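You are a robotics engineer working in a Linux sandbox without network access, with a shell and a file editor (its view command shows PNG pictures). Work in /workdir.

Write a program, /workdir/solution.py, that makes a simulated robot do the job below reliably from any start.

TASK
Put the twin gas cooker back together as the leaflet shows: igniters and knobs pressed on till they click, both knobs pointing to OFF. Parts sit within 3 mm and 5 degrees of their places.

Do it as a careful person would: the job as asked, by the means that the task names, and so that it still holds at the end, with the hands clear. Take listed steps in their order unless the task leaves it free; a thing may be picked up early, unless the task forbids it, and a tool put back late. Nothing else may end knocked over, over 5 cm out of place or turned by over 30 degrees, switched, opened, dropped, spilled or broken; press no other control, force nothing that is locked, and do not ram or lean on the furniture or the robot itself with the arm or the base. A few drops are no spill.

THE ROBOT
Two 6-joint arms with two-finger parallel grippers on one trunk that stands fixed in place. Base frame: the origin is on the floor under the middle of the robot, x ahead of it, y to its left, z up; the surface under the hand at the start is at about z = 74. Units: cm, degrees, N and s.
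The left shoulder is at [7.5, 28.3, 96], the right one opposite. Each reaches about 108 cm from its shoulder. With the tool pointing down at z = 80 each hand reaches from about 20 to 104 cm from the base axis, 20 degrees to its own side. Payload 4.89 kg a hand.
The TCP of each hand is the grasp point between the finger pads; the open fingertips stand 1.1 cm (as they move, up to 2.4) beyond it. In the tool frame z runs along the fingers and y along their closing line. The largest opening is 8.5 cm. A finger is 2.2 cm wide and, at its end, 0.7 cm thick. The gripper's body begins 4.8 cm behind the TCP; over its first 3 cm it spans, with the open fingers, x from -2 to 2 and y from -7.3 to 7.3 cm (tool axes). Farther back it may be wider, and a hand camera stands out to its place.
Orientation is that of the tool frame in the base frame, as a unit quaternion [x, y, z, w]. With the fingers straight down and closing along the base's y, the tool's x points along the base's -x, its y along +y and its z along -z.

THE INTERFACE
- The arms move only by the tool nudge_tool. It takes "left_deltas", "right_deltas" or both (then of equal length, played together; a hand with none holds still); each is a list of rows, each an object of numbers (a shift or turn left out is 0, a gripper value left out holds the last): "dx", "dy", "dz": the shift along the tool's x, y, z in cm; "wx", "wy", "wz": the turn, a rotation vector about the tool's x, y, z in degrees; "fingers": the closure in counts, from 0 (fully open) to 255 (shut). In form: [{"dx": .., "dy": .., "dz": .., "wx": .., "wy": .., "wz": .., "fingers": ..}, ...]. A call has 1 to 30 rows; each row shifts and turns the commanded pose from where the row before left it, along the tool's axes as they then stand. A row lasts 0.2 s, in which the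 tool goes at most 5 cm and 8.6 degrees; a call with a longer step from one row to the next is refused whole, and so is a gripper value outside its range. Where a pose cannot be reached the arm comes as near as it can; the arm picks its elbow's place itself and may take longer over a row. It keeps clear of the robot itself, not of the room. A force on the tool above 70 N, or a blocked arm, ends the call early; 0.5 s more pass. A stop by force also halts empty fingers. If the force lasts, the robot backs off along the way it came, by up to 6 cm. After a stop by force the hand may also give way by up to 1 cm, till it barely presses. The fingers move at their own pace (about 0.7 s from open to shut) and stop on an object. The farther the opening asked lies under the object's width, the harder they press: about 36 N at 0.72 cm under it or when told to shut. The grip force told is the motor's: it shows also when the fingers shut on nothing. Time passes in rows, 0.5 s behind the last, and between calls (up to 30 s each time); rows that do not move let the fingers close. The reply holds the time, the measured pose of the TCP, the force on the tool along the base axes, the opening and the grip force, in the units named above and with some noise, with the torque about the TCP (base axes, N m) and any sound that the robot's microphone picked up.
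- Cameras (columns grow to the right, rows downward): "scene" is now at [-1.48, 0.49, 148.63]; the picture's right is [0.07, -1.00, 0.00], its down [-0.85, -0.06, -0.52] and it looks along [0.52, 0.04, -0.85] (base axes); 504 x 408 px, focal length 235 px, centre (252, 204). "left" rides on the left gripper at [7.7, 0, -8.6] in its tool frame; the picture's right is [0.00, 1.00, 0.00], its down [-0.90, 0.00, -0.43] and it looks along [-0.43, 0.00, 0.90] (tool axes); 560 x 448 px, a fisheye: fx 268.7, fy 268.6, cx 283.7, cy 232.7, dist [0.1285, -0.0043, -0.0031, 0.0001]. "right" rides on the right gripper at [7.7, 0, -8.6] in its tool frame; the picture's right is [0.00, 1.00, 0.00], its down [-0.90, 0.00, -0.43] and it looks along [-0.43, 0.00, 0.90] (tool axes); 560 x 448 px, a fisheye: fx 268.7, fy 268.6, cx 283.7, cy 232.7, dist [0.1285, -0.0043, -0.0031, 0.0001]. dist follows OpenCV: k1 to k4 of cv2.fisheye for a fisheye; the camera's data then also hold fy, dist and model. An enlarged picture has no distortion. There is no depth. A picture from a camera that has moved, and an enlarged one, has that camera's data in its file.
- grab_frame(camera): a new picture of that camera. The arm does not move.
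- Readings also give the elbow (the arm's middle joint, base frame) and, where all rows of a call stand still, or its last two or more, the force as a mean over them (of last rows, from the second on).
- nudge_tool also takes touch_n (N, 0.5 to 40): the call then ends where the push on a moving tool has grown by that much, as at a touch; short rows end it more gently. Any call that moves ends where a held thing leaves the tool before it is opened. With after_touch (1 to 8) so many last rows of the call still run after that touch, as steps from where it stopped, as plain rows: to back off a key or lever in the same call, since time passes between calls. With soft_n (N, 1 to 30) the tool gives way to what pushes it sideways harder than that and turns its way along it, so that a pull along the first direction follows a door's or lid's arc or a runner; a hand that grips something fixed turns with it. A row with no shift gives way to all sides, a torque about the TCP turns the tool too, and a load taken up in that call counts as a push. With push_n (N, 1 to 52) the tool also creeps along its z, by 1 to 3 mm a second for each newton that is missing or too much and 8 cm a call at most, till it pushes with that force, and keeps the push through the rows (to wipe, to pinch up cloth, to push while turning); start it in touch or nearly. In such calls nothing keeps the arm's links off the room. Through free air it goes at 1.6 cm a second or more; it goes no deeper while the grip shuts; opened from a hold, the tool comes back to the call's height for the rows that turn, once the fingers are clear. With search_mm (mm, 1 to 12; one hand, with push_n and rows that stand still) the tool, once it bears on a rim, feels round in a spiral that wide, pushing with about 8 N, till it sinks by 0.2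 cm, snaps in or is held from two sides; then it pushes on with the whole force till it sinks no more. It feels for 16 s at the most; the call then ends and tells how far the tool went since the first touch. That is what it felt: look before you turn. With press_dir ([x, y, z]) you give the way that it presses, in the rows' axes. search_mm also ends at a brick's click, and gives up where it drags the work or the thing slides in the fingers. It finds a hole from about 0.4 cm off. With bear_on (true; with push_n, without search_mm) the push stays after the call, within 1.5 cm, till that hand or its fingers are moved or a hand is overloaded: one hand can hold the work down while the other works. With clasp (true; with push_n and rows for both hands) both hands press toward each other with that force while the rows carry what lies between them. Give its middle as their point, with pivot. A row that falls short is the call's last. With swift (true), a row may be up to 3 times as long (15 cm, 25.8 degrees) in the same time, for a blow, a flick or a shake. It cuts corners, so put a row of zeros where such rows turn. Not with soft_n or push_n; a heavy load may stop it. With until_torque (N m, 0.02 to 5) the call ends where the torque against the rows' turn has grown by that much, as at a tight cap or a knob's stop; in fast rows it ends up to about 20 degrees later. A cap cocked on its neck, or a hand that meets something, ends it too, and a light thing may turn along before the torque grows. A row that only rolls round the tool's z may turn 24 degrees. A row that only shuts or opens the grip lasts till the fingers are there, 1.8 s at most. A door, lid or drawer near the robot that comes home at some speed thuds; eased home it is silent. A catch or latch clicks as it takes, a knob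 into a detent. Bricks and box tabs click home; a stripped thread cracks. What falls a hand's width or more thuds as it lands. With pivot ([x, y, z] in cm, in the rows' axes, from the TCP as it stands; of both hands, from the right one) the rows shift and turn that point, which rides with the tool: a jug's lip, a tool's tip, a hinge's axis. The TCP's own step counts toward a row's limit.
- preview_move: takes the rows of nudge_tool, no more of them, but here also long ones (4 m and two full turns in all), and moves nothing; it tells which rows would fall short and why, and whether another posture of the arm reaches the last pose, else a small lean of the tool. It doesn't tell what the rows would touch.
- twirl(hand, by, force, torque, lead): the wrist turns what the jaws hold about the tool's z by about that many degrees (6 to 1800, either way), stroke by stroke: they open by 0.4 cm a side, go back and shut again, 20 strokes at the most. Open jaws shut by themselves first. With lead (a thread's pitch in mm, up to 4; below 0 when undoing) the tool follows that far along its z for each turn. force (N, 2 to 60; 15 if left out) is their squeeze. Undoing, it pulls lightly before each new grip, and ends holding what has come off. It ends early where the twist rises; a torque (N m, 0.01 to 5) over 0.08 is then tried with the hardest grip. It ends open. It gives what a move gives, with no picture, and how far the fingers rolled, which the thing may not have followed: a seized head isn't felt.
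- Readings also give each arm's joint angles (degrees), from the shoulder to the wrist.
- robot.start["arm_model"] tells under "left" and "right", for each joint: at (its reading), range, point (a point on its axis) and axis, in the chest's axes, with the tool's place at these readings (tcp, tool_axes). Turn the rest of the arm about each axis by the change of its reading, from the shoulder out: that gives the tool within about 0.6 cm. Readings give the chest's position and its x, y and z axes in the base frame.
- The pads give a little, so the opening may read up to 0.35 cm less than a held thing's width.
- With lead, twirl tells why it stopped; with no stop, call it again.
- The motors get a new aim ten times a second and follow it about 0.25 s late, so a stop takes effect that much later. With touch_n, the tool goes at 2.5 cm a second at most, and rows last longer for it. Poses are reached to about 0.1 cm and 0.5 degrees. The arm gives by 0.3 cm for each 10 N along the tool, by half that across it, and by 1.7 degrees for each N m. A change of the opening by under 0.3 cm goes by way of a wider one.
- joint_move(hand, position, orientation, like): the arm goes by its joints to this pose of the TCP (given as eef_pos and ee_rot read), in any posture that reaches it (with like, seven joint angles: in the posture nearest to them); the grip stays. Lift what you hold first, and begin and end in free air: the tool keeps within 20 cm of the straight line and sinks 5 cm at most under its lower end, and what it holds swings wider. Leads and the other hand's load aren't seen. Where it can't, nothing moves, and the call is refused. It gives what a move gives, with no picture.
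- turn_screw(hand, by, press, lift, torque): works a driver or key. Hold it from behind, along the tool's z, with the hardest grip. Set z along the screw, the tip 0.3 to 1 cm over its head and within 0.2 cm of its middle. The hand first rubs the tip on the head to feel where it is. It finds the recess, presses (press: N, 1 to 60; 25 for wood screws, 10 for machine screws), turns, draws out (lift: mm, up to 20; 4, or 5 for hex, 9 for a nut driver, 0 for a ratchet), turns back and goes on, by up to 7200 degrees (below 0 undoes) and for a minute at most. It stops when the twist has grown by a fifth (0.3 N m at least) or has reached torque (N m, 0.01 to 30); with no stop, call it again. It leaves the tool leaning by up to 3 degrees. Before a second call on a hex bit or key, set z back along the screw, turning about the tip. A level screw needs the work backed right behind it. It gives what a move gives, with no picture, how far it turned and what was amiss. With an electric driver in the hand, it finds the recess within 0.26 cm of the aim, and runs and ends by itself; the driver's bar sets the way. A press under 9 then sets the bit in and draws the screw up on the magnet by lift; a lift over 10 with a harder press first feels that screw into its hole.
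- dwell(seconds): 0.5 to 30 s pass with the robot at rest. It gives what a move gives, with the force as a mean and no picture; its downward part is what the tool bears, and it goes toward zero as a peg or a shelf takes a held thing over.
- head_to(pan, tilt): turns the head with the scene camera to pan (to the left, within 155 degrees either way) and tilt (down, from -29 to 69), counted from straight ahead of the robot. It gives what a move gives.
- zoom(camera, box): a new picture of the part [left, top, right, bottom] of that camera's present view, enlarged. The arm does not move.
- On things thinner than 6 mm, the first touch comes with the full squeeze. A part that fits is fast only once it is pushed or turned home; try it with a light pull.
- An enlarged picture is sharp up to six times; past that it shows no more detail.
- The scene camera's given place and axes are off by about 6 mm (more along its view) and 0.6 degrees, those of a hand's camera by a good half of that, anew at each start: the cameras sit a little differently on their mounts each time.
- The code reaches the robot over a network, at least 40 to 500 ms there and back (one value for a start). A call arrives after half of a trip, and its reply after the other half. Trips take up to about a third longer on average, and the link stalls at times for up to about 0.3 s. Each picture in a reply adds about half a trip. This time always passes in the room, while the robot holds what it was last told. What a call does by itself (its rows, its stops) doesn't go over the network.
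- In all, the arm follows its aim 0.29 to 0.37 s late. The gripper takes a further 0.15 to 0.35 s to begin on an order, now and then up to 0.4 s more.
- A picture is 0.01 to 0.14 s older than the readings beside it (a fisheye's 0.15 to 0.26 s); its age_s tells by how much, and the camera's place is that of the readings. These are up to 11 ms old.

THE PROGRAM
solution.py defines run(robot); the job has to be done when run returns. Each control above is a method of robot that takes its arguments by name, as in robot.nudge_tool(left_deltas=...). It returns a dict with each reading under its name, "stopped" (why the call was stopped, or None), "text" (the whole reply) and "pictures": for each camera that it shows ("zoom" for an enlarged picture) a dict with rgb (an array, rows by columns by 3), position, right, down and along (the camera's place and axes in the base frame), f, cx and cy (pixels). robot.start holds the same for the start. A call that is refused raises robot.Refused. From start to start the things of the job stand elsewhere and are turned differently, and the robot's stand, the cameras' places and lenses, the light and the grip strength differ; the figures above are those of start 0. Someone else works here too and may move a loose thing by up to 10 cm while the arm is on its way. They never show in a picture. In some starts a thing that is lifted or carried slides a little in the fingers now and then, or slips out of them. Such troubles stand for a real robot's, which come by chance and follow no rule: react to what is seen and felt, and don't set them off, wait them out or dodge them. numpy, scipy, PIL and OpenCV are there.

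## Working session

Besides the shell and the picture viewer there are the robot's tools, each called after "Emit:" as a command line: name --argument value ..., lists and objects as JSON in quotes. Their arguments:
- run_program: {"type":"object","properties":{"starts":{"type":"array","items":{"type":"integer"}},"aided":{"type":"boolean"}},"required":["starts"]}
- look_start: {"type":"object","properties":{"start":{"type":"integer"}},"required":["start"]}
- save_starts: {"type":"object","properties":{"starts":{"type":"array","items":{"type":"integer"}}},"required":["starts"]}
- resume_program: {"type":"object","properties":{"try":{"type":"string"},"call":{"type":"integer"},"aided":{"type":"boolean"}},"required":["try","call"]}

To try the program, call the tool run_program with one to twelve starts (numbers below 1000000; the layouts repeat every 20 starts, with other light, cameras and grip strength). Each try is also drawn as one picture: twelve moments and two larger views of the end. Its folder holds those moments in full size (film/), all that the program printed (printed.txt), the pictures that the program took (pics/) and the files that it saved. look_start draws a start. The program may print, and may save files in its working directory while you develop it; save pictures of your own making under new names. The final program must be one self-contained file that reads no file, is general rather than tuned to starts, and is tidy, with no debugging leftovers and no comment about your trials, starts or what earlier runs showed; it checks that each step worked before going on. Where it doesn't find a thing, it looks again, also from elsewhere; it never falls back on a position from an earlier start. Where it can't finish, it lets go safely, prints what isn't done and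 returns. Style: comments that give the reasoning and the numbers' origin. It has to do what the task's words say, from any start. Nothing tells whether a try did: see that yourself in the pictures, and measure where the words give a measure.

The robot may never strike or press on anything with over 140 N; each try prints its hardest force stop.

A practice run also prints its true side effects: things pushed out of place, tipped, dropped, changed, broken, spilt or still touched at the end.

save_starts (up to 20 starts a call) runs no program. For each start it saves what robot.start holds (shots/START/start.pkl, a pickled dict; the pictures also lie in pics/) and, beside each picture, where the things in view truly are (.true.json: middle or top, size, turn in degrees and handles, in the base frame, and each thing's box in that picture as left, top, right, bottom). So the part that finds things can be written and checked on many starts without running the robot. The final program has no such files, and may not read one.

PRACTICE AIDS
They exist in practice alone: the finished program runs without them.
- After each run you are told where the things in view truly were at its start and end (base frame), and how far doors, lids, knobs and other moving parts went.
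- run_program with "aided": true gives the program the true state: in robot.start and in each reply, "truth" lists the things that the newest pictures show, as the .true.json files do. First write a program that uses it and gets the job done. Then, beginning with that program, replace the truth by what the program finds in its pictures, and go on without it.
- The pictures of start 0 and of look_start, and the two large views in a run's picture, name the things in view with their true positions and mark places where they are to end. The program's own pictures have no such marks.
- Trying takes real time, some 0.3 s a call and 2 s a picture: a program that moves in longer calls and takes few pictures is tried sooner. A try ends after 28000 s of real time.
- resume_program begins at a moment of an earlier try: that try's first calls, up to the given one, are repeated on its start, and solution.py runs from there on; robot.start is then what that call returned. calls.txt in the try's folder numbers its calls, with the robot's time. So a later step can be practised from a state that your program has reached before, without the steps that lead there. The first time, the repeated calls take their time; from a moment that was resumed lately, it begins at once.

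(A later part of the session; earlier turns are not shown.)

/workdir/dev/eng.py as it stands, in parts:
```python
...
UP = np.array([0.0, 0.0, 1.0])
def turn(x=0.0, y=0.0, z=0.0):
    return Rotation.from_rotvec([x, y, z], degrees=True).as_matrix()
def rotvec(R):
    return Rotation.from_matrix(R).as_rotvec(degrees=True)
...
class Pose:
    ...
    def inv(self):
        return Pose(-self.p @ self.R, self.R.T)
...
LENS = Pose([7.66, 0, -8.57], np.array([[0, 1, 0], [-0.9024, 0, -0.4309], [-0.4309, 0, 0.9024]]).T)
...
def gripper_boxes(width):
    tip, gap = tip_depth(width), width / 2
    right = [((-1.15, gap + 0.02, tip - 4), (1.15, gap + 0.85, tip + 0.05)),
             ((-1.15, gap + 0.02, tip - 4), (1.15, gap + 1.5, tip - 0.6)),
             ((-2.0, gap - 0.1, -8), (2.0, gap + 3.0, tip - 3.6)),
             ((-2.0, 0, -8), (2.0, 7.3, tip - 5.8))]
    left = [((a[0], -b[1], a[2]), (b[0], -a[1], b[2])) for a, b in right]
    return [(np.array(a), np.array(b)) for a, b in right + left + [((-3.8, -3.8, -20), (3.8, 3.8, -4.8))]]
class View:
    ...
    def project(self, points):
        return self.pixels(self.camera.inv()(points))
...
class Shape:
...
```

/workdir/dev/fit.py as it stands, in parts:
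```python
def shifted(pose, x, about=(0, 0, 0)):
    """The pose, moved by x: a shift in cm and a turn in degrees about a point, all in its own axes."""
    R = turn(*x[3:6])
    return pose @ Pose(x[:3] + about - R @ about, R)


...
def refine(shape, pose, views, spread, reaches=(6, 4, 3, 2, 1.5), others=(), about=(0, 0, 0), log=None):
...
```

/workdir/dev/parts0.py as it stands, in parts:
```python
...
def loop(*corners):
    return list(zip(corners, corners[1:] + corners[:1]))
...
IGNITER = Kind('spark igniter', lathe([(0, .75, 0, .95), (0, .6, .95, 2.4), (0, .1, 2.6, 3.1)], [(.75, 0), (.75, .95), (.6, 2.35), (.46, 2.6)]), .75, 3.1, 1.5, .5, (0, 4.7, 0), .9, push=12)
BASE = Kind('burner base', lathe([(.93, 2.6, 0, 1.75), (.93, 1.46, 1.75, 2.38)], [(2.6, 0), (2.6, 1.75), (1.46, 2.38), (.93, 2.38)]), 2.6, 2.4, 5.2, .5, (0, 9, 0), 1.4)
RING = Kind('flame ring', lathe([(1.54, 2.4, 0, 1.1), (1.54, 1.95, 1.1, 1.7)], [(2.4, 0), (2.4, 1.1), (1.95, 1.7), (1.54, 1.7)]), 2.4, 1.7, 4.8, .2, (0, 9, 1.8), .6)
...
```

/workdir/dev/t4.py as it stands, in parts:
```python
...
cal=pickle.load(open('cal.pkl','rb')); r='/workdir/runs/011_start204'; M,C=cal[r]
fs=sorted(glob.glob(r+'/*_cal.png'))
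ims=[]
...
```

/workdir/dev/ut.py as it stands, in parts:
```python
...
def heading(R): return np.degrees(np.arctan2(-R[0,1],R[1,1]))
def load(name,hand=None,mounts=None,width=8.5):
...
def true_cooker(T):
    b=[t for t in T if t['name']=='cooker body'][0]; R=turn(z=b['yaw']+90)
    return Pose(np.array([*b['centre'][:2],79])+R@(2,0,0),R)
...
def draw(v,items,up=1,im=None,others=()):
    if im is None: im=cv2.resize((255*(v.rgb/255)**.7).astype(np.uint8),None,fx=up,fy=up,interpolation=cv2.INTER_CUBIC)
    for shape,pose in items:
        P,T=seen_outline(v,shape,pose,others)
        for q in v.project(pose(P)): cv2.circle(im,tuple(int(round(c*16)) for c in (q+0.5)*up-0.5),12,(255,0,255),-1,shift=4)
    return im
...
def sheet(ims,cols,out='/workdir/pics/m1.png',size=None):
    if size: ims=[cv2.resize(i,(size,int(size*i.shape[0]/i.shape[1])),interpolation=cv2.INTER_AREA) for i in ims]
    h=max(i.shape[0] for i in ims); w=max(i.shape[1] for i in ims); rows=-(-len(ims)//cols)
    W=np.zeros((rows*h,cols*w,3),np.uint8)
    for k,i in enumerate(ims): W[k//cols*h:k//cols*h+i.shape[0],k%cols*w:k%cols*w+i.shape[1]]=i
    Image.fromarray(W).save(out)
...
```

View /workdir/pics/m1.png

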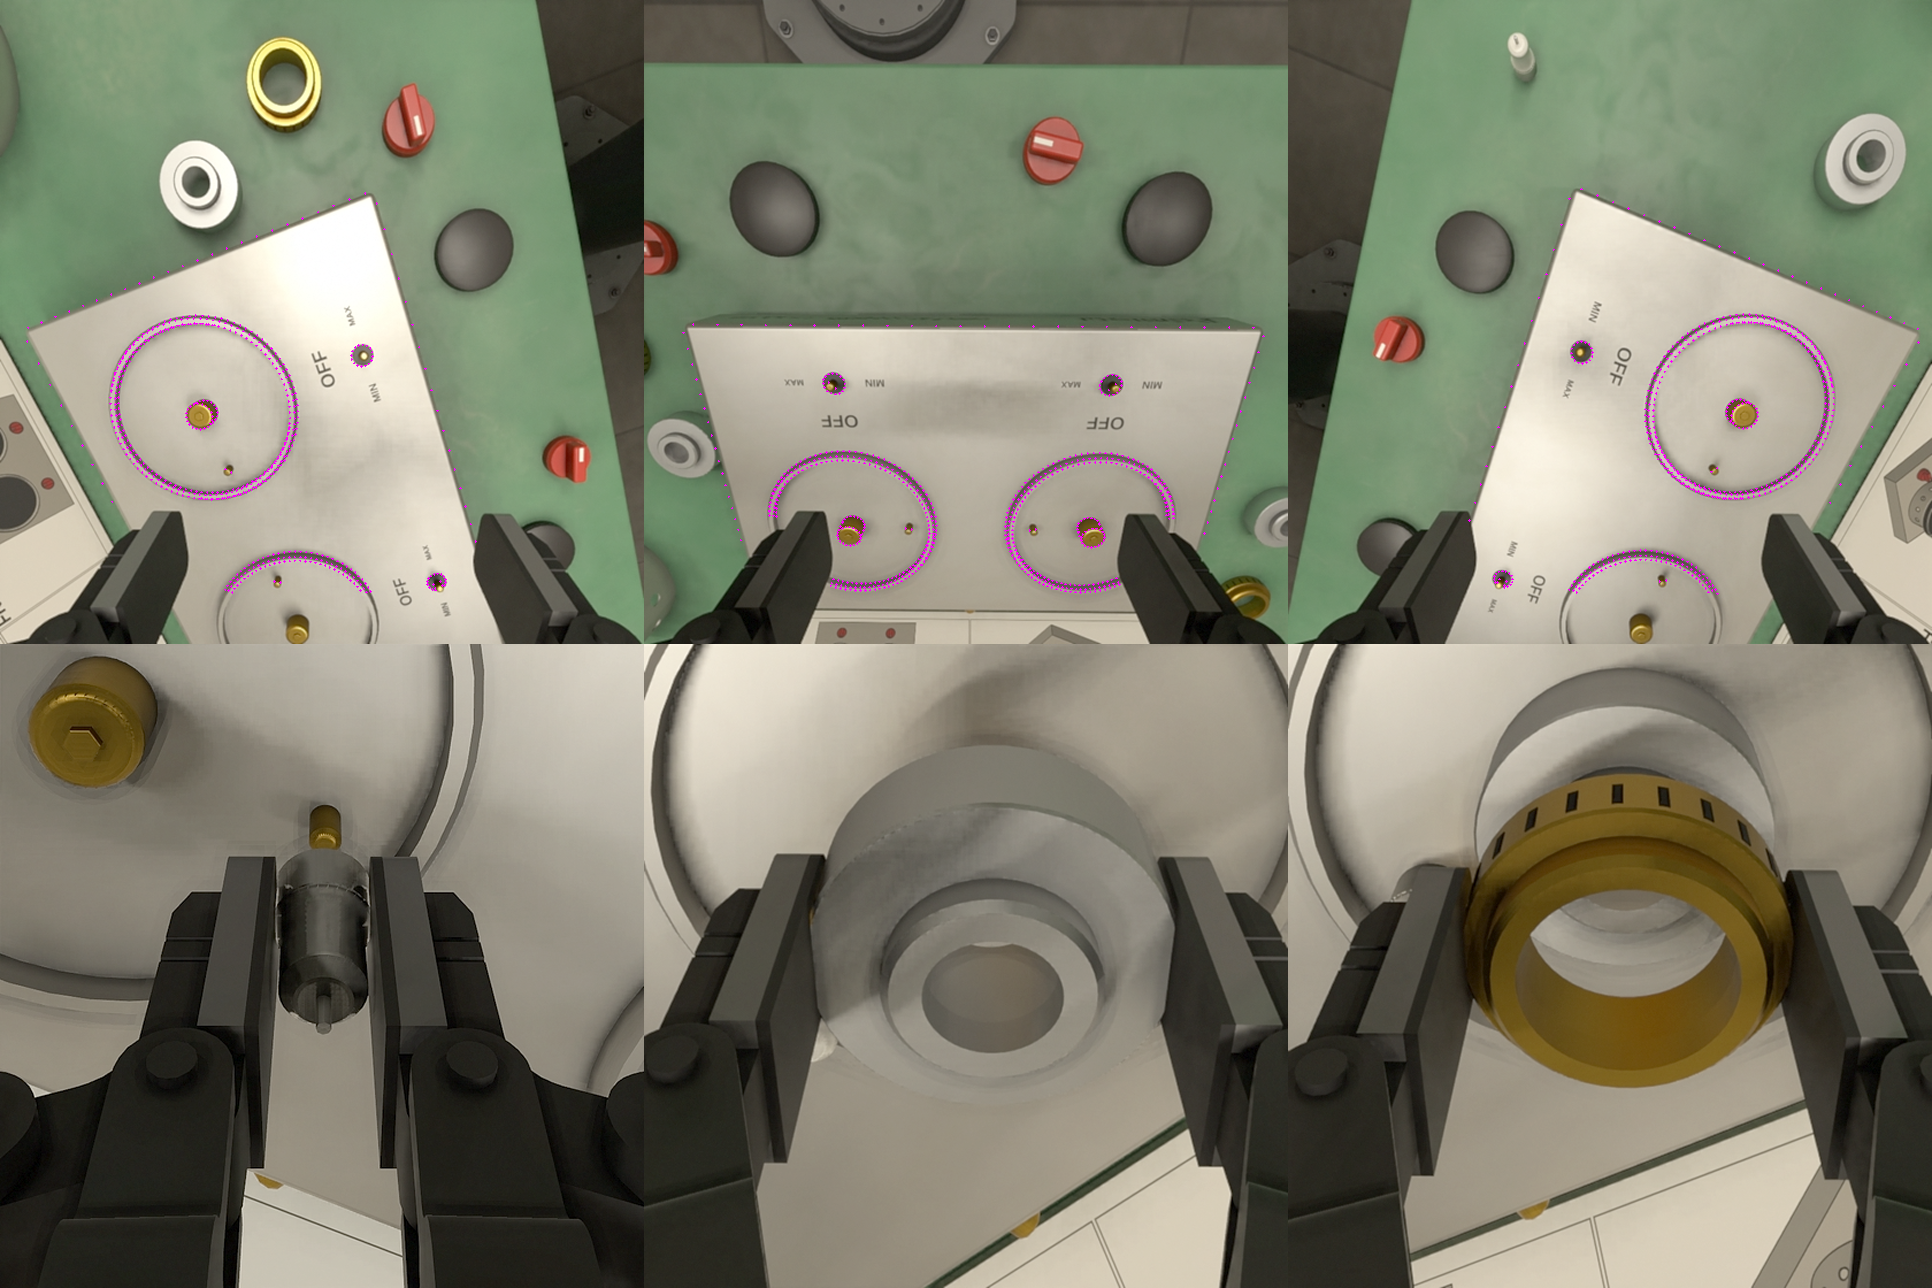

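```bash
cd /workdir/dev; python3 - <<'EOF'
s=open('eng.py').read()
s=s.replace("[((-3.8, -3.8, -20), (3.8, 3.8, -4.8))]]","[]]").replace("right + left + []]","right + left]")
open('eng.py','w').write(s)
EOF
cat > t5.py <<'EOF'
from ut import *
import pickle
def mk(ring,jet,col,e):
    return Shape([t for s in (1,-1) for t in ((0,9*s,0,.85,0,jet[0][1]),(0,4.7*s,0,.23,0,.85),(-11.3,9*s,0,.28,0,.95),(0,9*s,ring[0][0],ring[1][0],0,ring[0][1]))],
      [r for s in (1,-1) for r in [(0,9*s,*q) for q in ring+jet]+[(-11.3,9*s,*col)]],lines=loop((-15+e,-18+e,0),(9-e,-18+e,0),(9-e,18-e,0),(-15+e,18-e,0)),boxes=[((-14.8,-17.8,-5),(8.8,17.8,-.05))])
old=pickle.load(open('cal.pkl','rb'))
def stats(log,c,m,R):
    for v,P,px,n,gap,w in log:
        jy=9*np.sign(P[:,1]); cam=v.camera; v.camera=shifted(cam,m); eye=c.inv()(v.camera.p)
        def K(o): return ((v.project(c(P+.01*o))-v.project(c(P)))*n).sum(1)*100
        kz=K(UP); tag='near' if 'cal' not in v.name else 'far'
        for name,ctr in (('jet',np.c_[0*jy,jy]),('spin',np.c_[0*jy-11.3,jy])):
            d=P[:,:2]-ctr; rr=np.hypot(*d.T); k=K(np.c_[d/rr[:,None],0*rr])
            for i in np.flatnonzero((rr<(6.5 if name=='jet' else 1))): R.setdefault((name,float(round(rr[i],2)),float(round(P[i,2],2)),tag),[]).append((gap[i],k[i],kz[i],w[i]))
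        for name,sel,o in (('front',P[:,0]<-14.7,np.array([-1,0,0])),('back',P[:,0]>8.7,np.array([1,0,0])),('side',abs(P[:,1])>17.7,np.c_[0*jy,jy/9,0*jy])):
            k=K(o)
            for i in np.flatnonzero(sel): R.setdefault((name,0,0,tag),[]).append((gap[i],k[i],kz[i],w[i]))
        v.camera=cam
def report(R):
  for k,a in sorted(R.items()):
    a=np.array(a)
    if len(a)<300: continue
    x=np.zeros(2)
    for it in range(8):
        r=a[:,0]-a[:,1:3]@x; w=a[:,3]/(1+(r/.6)**2)**2; x=np.linalg.solve((a[:,1:3].T*w)@a[:,1:3]+np.eye(2)*10,(a[:,1:3].T*w)@a[:,0])
    print(k,len(a),'dr,dz',x,'w %.2f inl %.2f'%(a[:,3].mean(),np.mean((abs(r)<.5)&(a[:,3]>.5))))
if __name__=='__main__':
  S=eval(sys.argv[1]); R={}; out={}
  for r,(M,C) in old.items():
    fs=sorted(glob.glob(r+'/*_cal.png')+glob.glob(r+'/*igniter_end.png')+glob.glob(r+'/*base_end.png')+glob.glob(r+'/*ring_end.png'))
    vs=[load(f) for f in fs]; M2={}; C2={}
    for h in('left','right'):
        V=[v for v in vs if v.hand==h]; c=Pose([*C[h][0][:2],79],C[h][1]); log=[]
        oth=[(k.shape,c@Pose(np.multiply(k.seat,(1,s,1)))) for k in (IGNITER,BASE,RING) for s in(1,-1)]
        _so=seen_outline
        def so(view,shape,pose,others=()): return _so(view,shape,pose,others if 'cal' not in view.name else ())
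        import ut; ut.seen_outline=so
        c,m=refine(S,c,V,[2,2,0,0,0,3,.3,.3,.3,.4,.4,.4],(8,6,4,3,2,2,2,2),others=oth,log=log); ut.seen_outline=_so
        stats(log,c,m,R); M2[h]=m.tolist(); C2[h]=(c.p,c.R)
    tr=true_cooker(vs[0].truth); out[r]=(M2,C2)
    print(r[-3:],C2['left'][0][:2]-tr.p[:2],'L-R',(C2['left'][0]-C2['right'][0])[:2],'%.2f'%(heading(C2['left'][1])-heading(C2['right'][1])),np.array(M2['left']),np.array(M2['right']))
  report(R); pickle.dump(out,open('cal2.pkl','wb'))
EOF
python3 t5.py "mk([(5.85,.48),(6.13,.48),(6.35,0)],[(.85,1.3),(.85,0)],(.7,.1),.05)"
```

```text
201 [ 0.07  -0.029] L-R [0.022 0.026] 0.27 [ 0.106  0.073 -0.17   0.414 -0.434 -0.198] [-0.034 -0.154 -0.754  0.099  0.048 -0.04 ]
202 [0.116 0.025] L-R [0.032 0.043] 0.20 [-0.158 -0.102 -0.027  0.663 -0.097 -0.007] [ 0.023 -0.085 -0.561 -0.079  0.03   0.139]
203 [-0.029 -0.021] L-R [-0.023 -0.055] 0.23 [ 0.076  0.456 -0.022  0.213 -0.233  0.147] [ 0.154 -0.248 -0.779  0.168 -0.217  0.184]
204 [ 0.02  -0.006] L-R [ 0.001 -0.048] 0.03 [-0.109  0.098 -0.359  0.267 -0.332 -0.327] [ 0.08   0.184 -0.249  0.279  0.123 -0.157]
205 [ 0.003 -0.01 ] L-R [-0.037 -0.008] 0.18 [-0.061  0.46   0.002  0.151  0.092 -0.101] [-0.135  0.25   0.074  0.184 -0.092  0.156]
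207 [-0.007  0.001] L-R [0.007 0.001] 0.15 [-0.026  0.044  0.062  0.147  0.095  0.203] [-0.183  0.635  0.008  0.682  0.084 -0.175]
208 [-0.006  0.006] L-R [0.025 0.063] 0.03 [ 0.291  0.09   0.591  0.116 -0.326  0.047] [ 0.228 -0.139 -0.401  0.819  0.142  0.188]
210 [ 0.064 -0.03 ] L-R [ 0.025 -0.025] -0.32 [ 0.085  0.563  0.34   0.712 -0.025  0.329] [ 0.017  0.186  0.226  0.219 -0.281  0.061]
212 [ 0.01  -0.057] L-R [ 0.009 -0.014] 0.04 [-0.048 -0.1   -0.478 -0.09  -0.145  0.117] [-0.025  0.426  0.107  0.833 -0.037  0.316]
214 [ 0.036 -0.008] L-R [ 0.028 -0.002] 0.30 [-0.14   0.049 -0.419  0.37  -0.363 -0.058] [-0.119  0.516 -0.133  0.66   0.046  0.228]
216 [-0.001  0.005] L-R [0.002 0.026] 0.26 [ 0.011  0.256 -0.455 -0.261 -0.447  0.369] [ 0.197  0.113 -0.345  0.795  0.01   0.126]
219 [0.01  0.029] L-R [-0.003  0.016] -0.06 [-0.008  0.024 -0.291  0.294 -0.634  0.171] [ 0.076 -0.015 -0.293  0.209 -0.049  0.175]
('back', 0, 0, 'far') 3977 dr,dz [-0.111  0.069] w 0.76 inl 0.23
('back', 0, 0, 'near') 2448 dr,dz [ 0.312 -0.401] w 0.84 inl 0.28
('front', 0, 0, 'far') 5467 dr,dz [-0.052  0.43 ] w 0.90 inl 0.45
('front', 0, 0, 'near') 3845 dr,dz [ 0.1   -0.274] w 0.70 inl 0.33
('jet', 0.85, 0.0, 'far') 6421 dr,dz [ 0.032 -0.009] w 0.99 inl 0.70
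('jet', 0.85, 0.22, 'far') 768 dr,dz [ 0.03  -0.014] w 1.00 inl 0.76
('jet', 0.85, 0.65, 'far') 1152 dr,dz [ 0.04  -0.027] w 1.00 inl 0.68
('jet', 0.85, 1.08, 'far') 768 dr,dz [ 0.041 -0.011] w 1.00 inl 0.54
('jet', 0.85, 1.3, 'far') 10359 dr,dz [-0.017  0.019] w 0.98 inl 0.53
('jet', 0.85, 1.3, 'near') 2707 dr,dz [ 0.037 -0.091] w 0.93 inl 0.42
('jet', 5.85, 0.48, 'far') 43669 dr,dz [-0.041  0.079] w 0.95 inl 0.57
('jet', 5.85, 0.48, 'near') 30599 dr,dz [-0.027  0.046] w 0.89 inl 0.41
('jet', 6.13, 0.24, 'far') 768 dr,dz [-0.012 -0.007] w 1.00 inl 0.75
('jet', 6.13, 0.48, 'far') 43661 dr,dz [-0.013  0.064] w 0.99 inl 0.63
('jet', 6.13, 0.48, 'near') 30647 dr,dz [0.008 0.023] w 0.93 inl 0.43
('jet', 6.35, 0.0, 'far') 37001 dr,dz [-0.008  0.01 ] w 0.99 inl 0.56
('jet', 6.35, 0.0, 'near') 21227 dr,dz [-0.009  0.05 ] w 0.98 inl 0.50
('side', 0, 0, 'far') 7655 dr,dz [ 0.001 -0.076] w 0.68 inl 0.27
('side', 0, 0, 'near') 7122 dr,dz [ 0.018 -0.1  ] w 0.71 inl 0.30
('spin', 0.28, 0.24, 'far') 384 dr,dz [-0.008 -0.024] w 1.00 inl 0.67
('spin', 0.28, 0.48, 'far') 384 dr,dz [ 0.068 -0.026] w 0.82 inl 0.33
('spin', 0.28, 0.48, 'near') 648 dr,dz [ 0.017 -0.021] w 0.91 inl 0.27
('spin', 0.28, 0.71, 'far') 384 dr,dz [ 0.035 -0.014] w 0.60 inl 0.30
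('spin', 0.7, 0.1, 'far') 9158 dr,dz [ 0.002 -0.031] w 0.99 inl 0.48
('spin', 0.7, 0.1, 'near') 7798 dr,dz [0.002 0.047] w 0.87 inl 0.33
```

```bash
cd /workdir/dev; cat > t6.py <<'EOF'
from ut import *
from scipy.optimize import least_squares
for r in ('011_start204','011_start210','011_start203'):
  fs=sorted(glob.glob('/workdir/runs/'+r+'/0*.json')); J=[(json.load(open(f)),f) for f in fs]
  for h in('left','right'):
    D=[(Pose(p[h+'_pos'],Rotation.from_quat(p[h+'_rot']).as_matrix()),Pose(p['position'],Rotation.from_matrix(np.array([p['right'],p['down'],p['along']]).T).as_matrix()),f,p) for p,f in J if p['hand']==h]
    F=[d for d in D if 'dist' in d[3]]
    def res(x,D=F):
        o=[]
        for T,C,_,_ in D:
            P=shifted(T@LENS,x[:6]); o.append(np.r_[C.p-P.p-x[6:9],rotvec(C.R@(turn(*x[9:])@P.R).T)])
        return np.array(o)
    s=least_squares(lambda x:res(x).ravel(),np.zeros(12),loss='soft_l1',f_scale=.05)
    print(r,h,'mount',s.x[:6],'base',s.x[6:],'rms',res(s.x).std(0),'max',abs(res(s.x)).max(0))
    Z=[d for d in D if 'dist' not in d[3]]; print('    zoom',res(s.x,Z).mean(0),res(s.x,Z).std(0))
print([(d[2][-18:],d[3]['f'],d[3]['cx'],d[3]['cy'],d[3]['age_s']) for d in Z[:5]], F[0][3]['f'],F[0][3]['fy'],F[0][3]['cx'],F[0][3]['cy'],F[0][3]['dist'])
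EOF
python3 t6.py
```

```text
011_start204 left mount [ 0.012 -0.033  0.063  0.054 -0.082  0.133] base [-0.081 -0.078  0.086  0.041  0.015  0.11 ] rms [0.01  0.017 0.013 0.036 0.046 0.042] max [0.024 0.029 0.031 0.097 0.124 0.074]
    zoom [ 0.001 -0.004 -0.004 -0.001  0.001 -0.004] [0.015 0.026 0.012 0.039 0.036 0.032]
011_start204 right mount [ 0.01  -0.079  0.151  0.045 -0.068  0.126] base [ 0.088 -0.047  0.129  0.025  0.027  0.084] rms [0.018 0.013 0.015 0.037 0.04  0.062] max [0.032 0.028 0.026 0.082 0.077 0.125]
    zoom [-0.     0.001 -0.     0.004 -0.011  0.007] [0.023 0.009 0.02  0.04  0.042 0.05 ]
011_start210 left mount [ 0.007  0.01  -0.076  0.02  -0.062  0.067] base [ 0.129 -0.038 -0.069 -0.063  0.028  0.015] rms [0.016 0.018 0.016 0.041 0.04  0.043] max [0.042 0.036 0.042 0.094 0.106 0.079]
    zoom [ 0.001  0.002 -0.005 -0.016 -0.007  0.013] [0.016 0.018 0.02  0.045 0.051 0.039]
011_start210 right mount [-0.009  0.027 -0.091  0.067  0.167 -0.267] base [-0.028  0.143 -0.165 -0.146 -0.022 -0.378] rms [0.018 0.015 0.013 0.039 0.04  0.046] max [0.04  0.029 0.03  0.106 0.092 0.08 ]
    zoom [-0.003 -0.006 -0.001 -0.003  0.004  0.01 ] [0.018 0.013 0.019 0.049 0.041 0.055]
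011_start203 left mount [ 0.01   0.025 -0.09   0.074  0.051 -0.157] base [ 0.071 -0.047 -0.077 -0.108 -0.114 -0.09 ] rms [0.012 0.016 0.018 0.038 0.04  0.047] max [0.025 0.041 0.034 0.079 0.077 0.093]
    zoom [ 0.007 -0.003 -0.     0.009  0.001 -0.014] [0.019 0.017 0.022 0.05  0.052 0.044]
011_start203 right mount [-0.012  0.012 -0.089  0.04   0.037 -0.054] base [ 0.004  0.104 -0.121 -0.135 -0.07   0.005] rms [0.019 0.019 0.011 0.03  0.048 0.025] max [0.043 0.037 0.022 0.062 0.087 0.045]
    zoom [ 0.005  0.003  0.004 -0.003 -0.016  0.004] [0.016 0.021 0.013 0.042 0.032 0.028]
[('rt203/006_cal.json', 368.4, 281.2, 385.2, 0.182), ('rt203/007_cal.json', 368.4, 281.2, 385.2, 0.195), ('rt203/008_cal.json', 368.4, 281.2, 385.2, 0.201), ('020_base_grip.json', 764.8, 275.5, 104.2, 0.187), ('22_base_overz.json', 764.8, 275.5, 104.2, 0.199)] 268.7 268.6 283.7 232.7 [0.1285, -0.0043, -0.0031, 0.0001]
```

```bash
cd /workdir/dev; cat > t7.py <<'EOF'
from ut import *
import pickle
from t5 import mk
S=mk([(5.85,.48),(6.13,.48),(6.35,0)],[(.85,1.3),(.85,0)],(.7,.1),.05)
cal=pickle.load(open('cal2.pkl','rb')); r='/workdir/runs/011_start203'; M,C=cal[r]
v=load(glob.glob(r+'/*igniter_end.png')[0],mounts=M); c=Pose(*C[v.hand])
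a=draw(v,[(S,c)],3.2)
sheet([a[:1050]],1)
EOF
python3 t7.py
```

```text
(no output)
```

View /workdir/pics/m1.png

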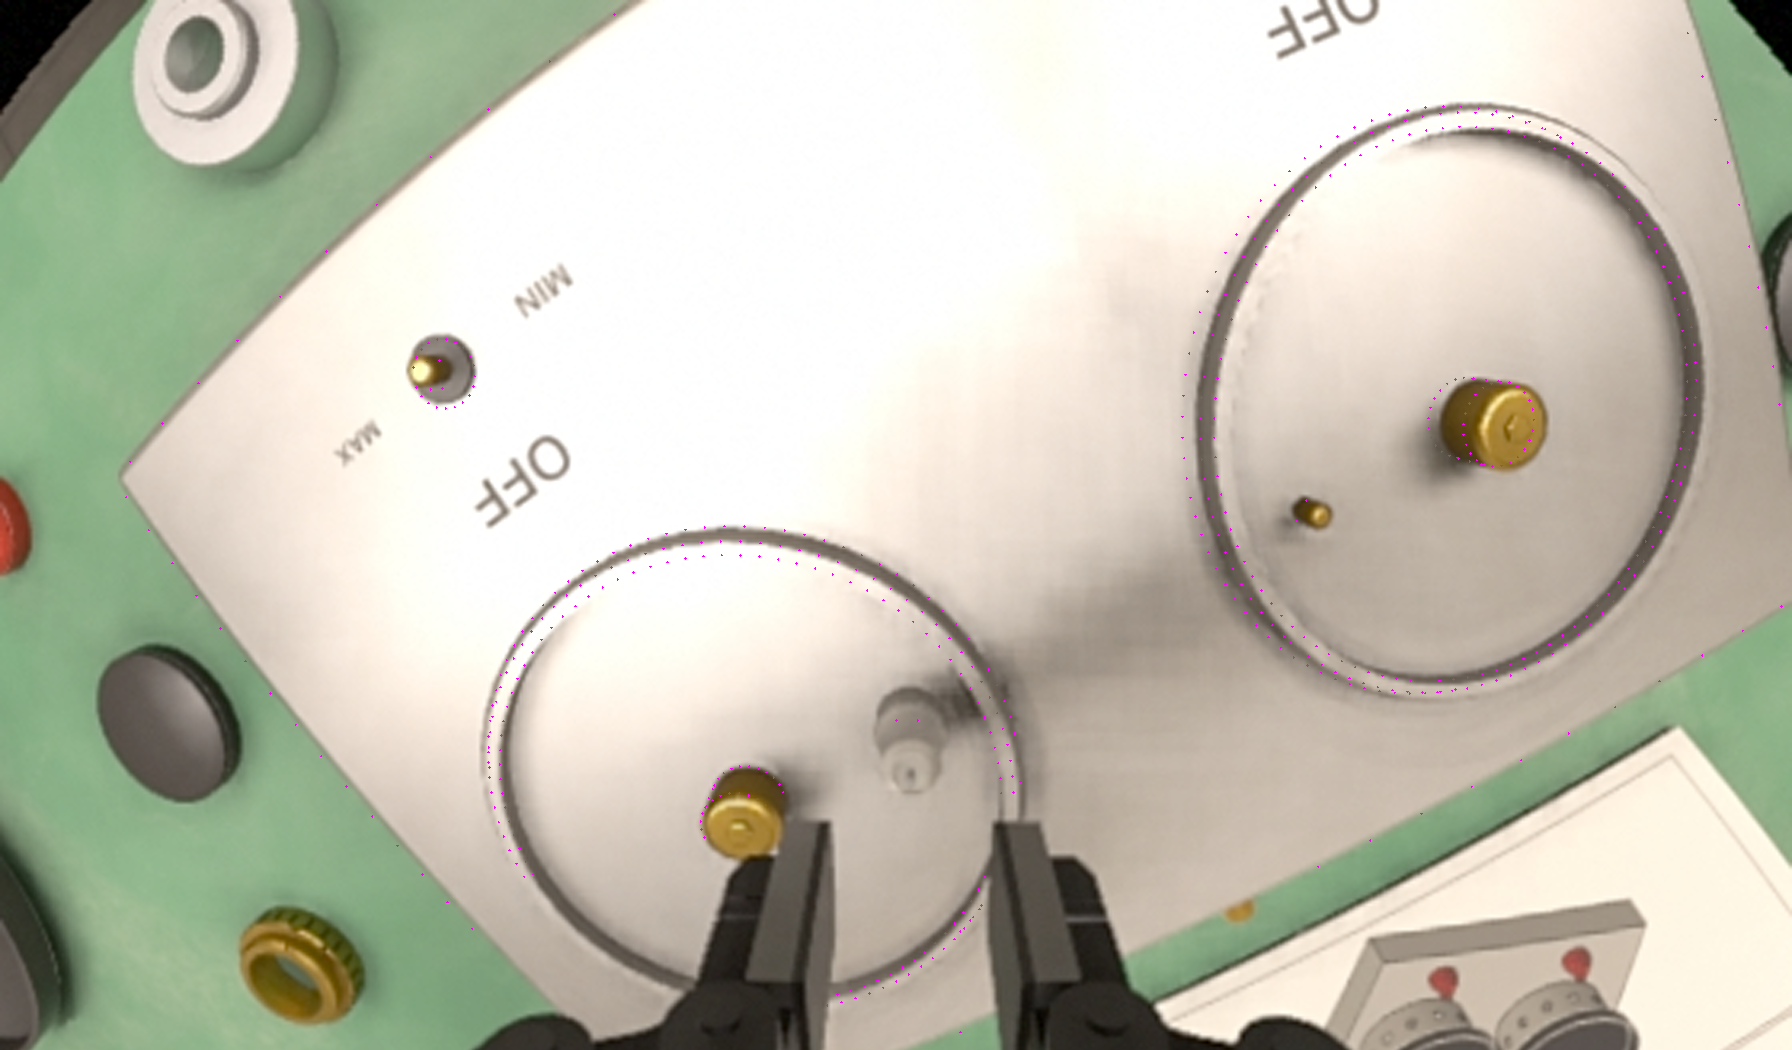

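```bash
cd /workdir/dev; cat >> t5.py <<'EOF'
EOF
python3 - <<'EOF'
s=open('t5.py').read()
s=s.replace("old=pickle","""def mk2(jet,col,e,rims=(),pin=(.23,.85),sp=(.28,.95)):
    return Shape([t for s in (1,-1) for t in ((0,9*s,0,jet[0][0],0,jet[0][1]),(0,4.7*s,0,pin[0],0,pin[1]),(-11.3,9*s,0,sp[0],0,sp[1]))],
      [r for s in (1,-1) for r in [(0,9*s,*q) for q in list(rims)+jet]+[(-11.3,9*s,*c) for c in col]],lines=loop((-15+e,-18+e,0),(9-e,-18+e,0),(9-e,18-e,0),(-15+e,18-e,0)) if e is not None else (),boxes=[((-14.7,-17.7,-5),(8.7,17.7,-.05))])
old=pickle""",1).replace("c=Pose([*C[h][0][:2],79],C[h][1])","c=true_cooker(V[0].truth)").replace("(8,6,4,3,2,2,2,2)","(12,10,8,6,4,3,2,2,2,2)")
open('t5.py','w').write(s)
EOF
python3 t5.py "mk2([(.88,1.3),(.88,0)],[(.7,.1)],.1)"
```

```text
201 [ 0.004 -0.008] L-R [-0.026  0.053] 0.14 [ 0.031  0.016 -0.488  0.353 -0.137 -0.026] [-0.096 -0.064 -1.076  0.291  0.104 -0.131]
202 [0.094 0.035] L-R [0.009 0.029] -0.06 [-0.109 -0.194 -0.157  0.478 -0.199  0.006] [ 0.012 -0.025 -0.832  0.09   0.03  -0.041]
203 [-0.094  0.049] L-R [-0.07   0.016] 0.08 [ 0.     0.291 -0.127 -0.086 -0.053 -0.034] [ 0.081 -0.117 -1.086  0.456 -0.168  0.066]
204 [-0.004  0.004] L-R [-0.02   0.017] 0.05 [-0.061  0.123 -0.656  0.387 -0.311 -0.232] [ 0.025  0.094 -0.309  0.112  0.253  0.05 ]
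205 [-0.028  0.033] L-R [-0.023  0.034] -0.10 [ 0.023  0.424 -0.047  0.106 -0.04  -0.016] [-0.239  0.301 -0.224  0.333  0.113  0.258]
207 [-0.046 -0.001] L-R [-0.022  0.042] 0.44 [ 0.004  0.078 -0.225  0.244  0.08   0.268] [-0.024  0.295  0.007  0.046 -0.225  0.032]
208 [-0.056 -0.001] L-R [-0.043  0.04 ] -0.20 [ 0.16   0.209  0.332  0.4   -0.044  0.242] [ 0.301 -0.266 -0.255  0.703  0.101  0.182]
210 [ 0.019 -0.011] L-R [ 0.006 -0.024] -0.20 [ 0.128  0.242  0.369  0.104 -0.114  0.069] [-0.065  0.24  -0.043  0.391 -0.13  -0.015]
212 [-0.007 -0.071] L-R [0.006 0.012] -0.16 [ 0.002 -0.008 -0.771  0.137 -0.196  0.235] [ 0.01   0.128  0.1    0.272 -0.068  0.388]
214 [ 0.021 -0.008] L-R [0.047 0.021] 0.02 [-0.155  0.04  -0.712  0.43  -0.231  0.165] [-0.084  0.228 -0.117  0.139  0.048  0.309]
216 [-0.036  0.032] L-R [-0.028  0.069] 0.15 [-0.026  0.325 -0.704 -0.049 -0.316  0.324] [ 0.124 -0.008 -0.349  0.572  0.174  0.024]
219 [-0.015 -0.01 ] L-R [ 0.    -0.036] -0.14 [-0.019  0.01  -0.543  0.31  -0.605  0.196] [ 0.036  0.02  -0.576  0.34   0.007  0.061]
('back', 0, 0, 'far') 4015 dr,dz [ 0.038 -0.093] w 0.98 inl 0.41
('back', 0, 0, 'near') 2472 dr,dz [ 0.208 -0.284] w 0.98 inl 0.57
('front', 0, 0, 'far') 5480 dr,dz [-0.077 -0.22 ] w 0.99 inl 0.64
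('front', 0, 0, 'near') 3849 dr,dz [ 0.127 -0.256] w 0.99 inl 0.76
('jet', 0.88, 0.0, 'far') 6577 dr,dz [0.017 0.087] w 1.00 inl 0.54
('jet', 0.88, 0.22, 'far') 768 dr,dz [-0.001 -0.022] w 1.00 inl 0.52
('jet', 0.88, 0.65, 'far') 1152 dr,dz [-0.009 -0.061] w 1.00 inl 0.37
('jet', 0.88, 1.08, 'far') 768 dr,dz [ 0.013 -0.012] w 1.00 inl 0.52
('jet', 0.88, 1.3, 'far') 10684 dr,dz [-0.044  0.082] w 0.98 inl 0.48
('jet', 0.88, 1.3, 'near') 2717 dr,dz [-0.028  0.059] w 0.92 inl 0.36
('side', 0, 0, 'far') 7660 dr,dz [ 0.021 -0.149] w 1.00 inl 0.77
('side', 0, 0, 'near') 7151 dr,dz [-0.01   0.005] w 0.98 inl 0.70
('spin', 0.28, 0.24, 'far') 384 dr,dz [-0.005 -0.017] w 1.00 inl 0.59
('spin', 0.28, 0.48, 'far') 384 dr,dz [-0.043 -0.004] w 0.84 inl 0.27
('spin', 0.28, 0.48, 'near') 648 dr,dz [ 0.07  -0.014] w 0.77 inl 0.20
('spin', 0.28, 0.71, 'far') 384 dr,dz [ 0.05  -0.009] w 0.71 inl 0.40
('spin', 0.7, 0.1, 'far') 9168 dr,dz [0.018 0.024] w 1.00 inl 0.37
('spin', 0.7, 0.1, 'near') 7800 dr,dz [-0.017  0.091] w 0.74 inl 0.22
```

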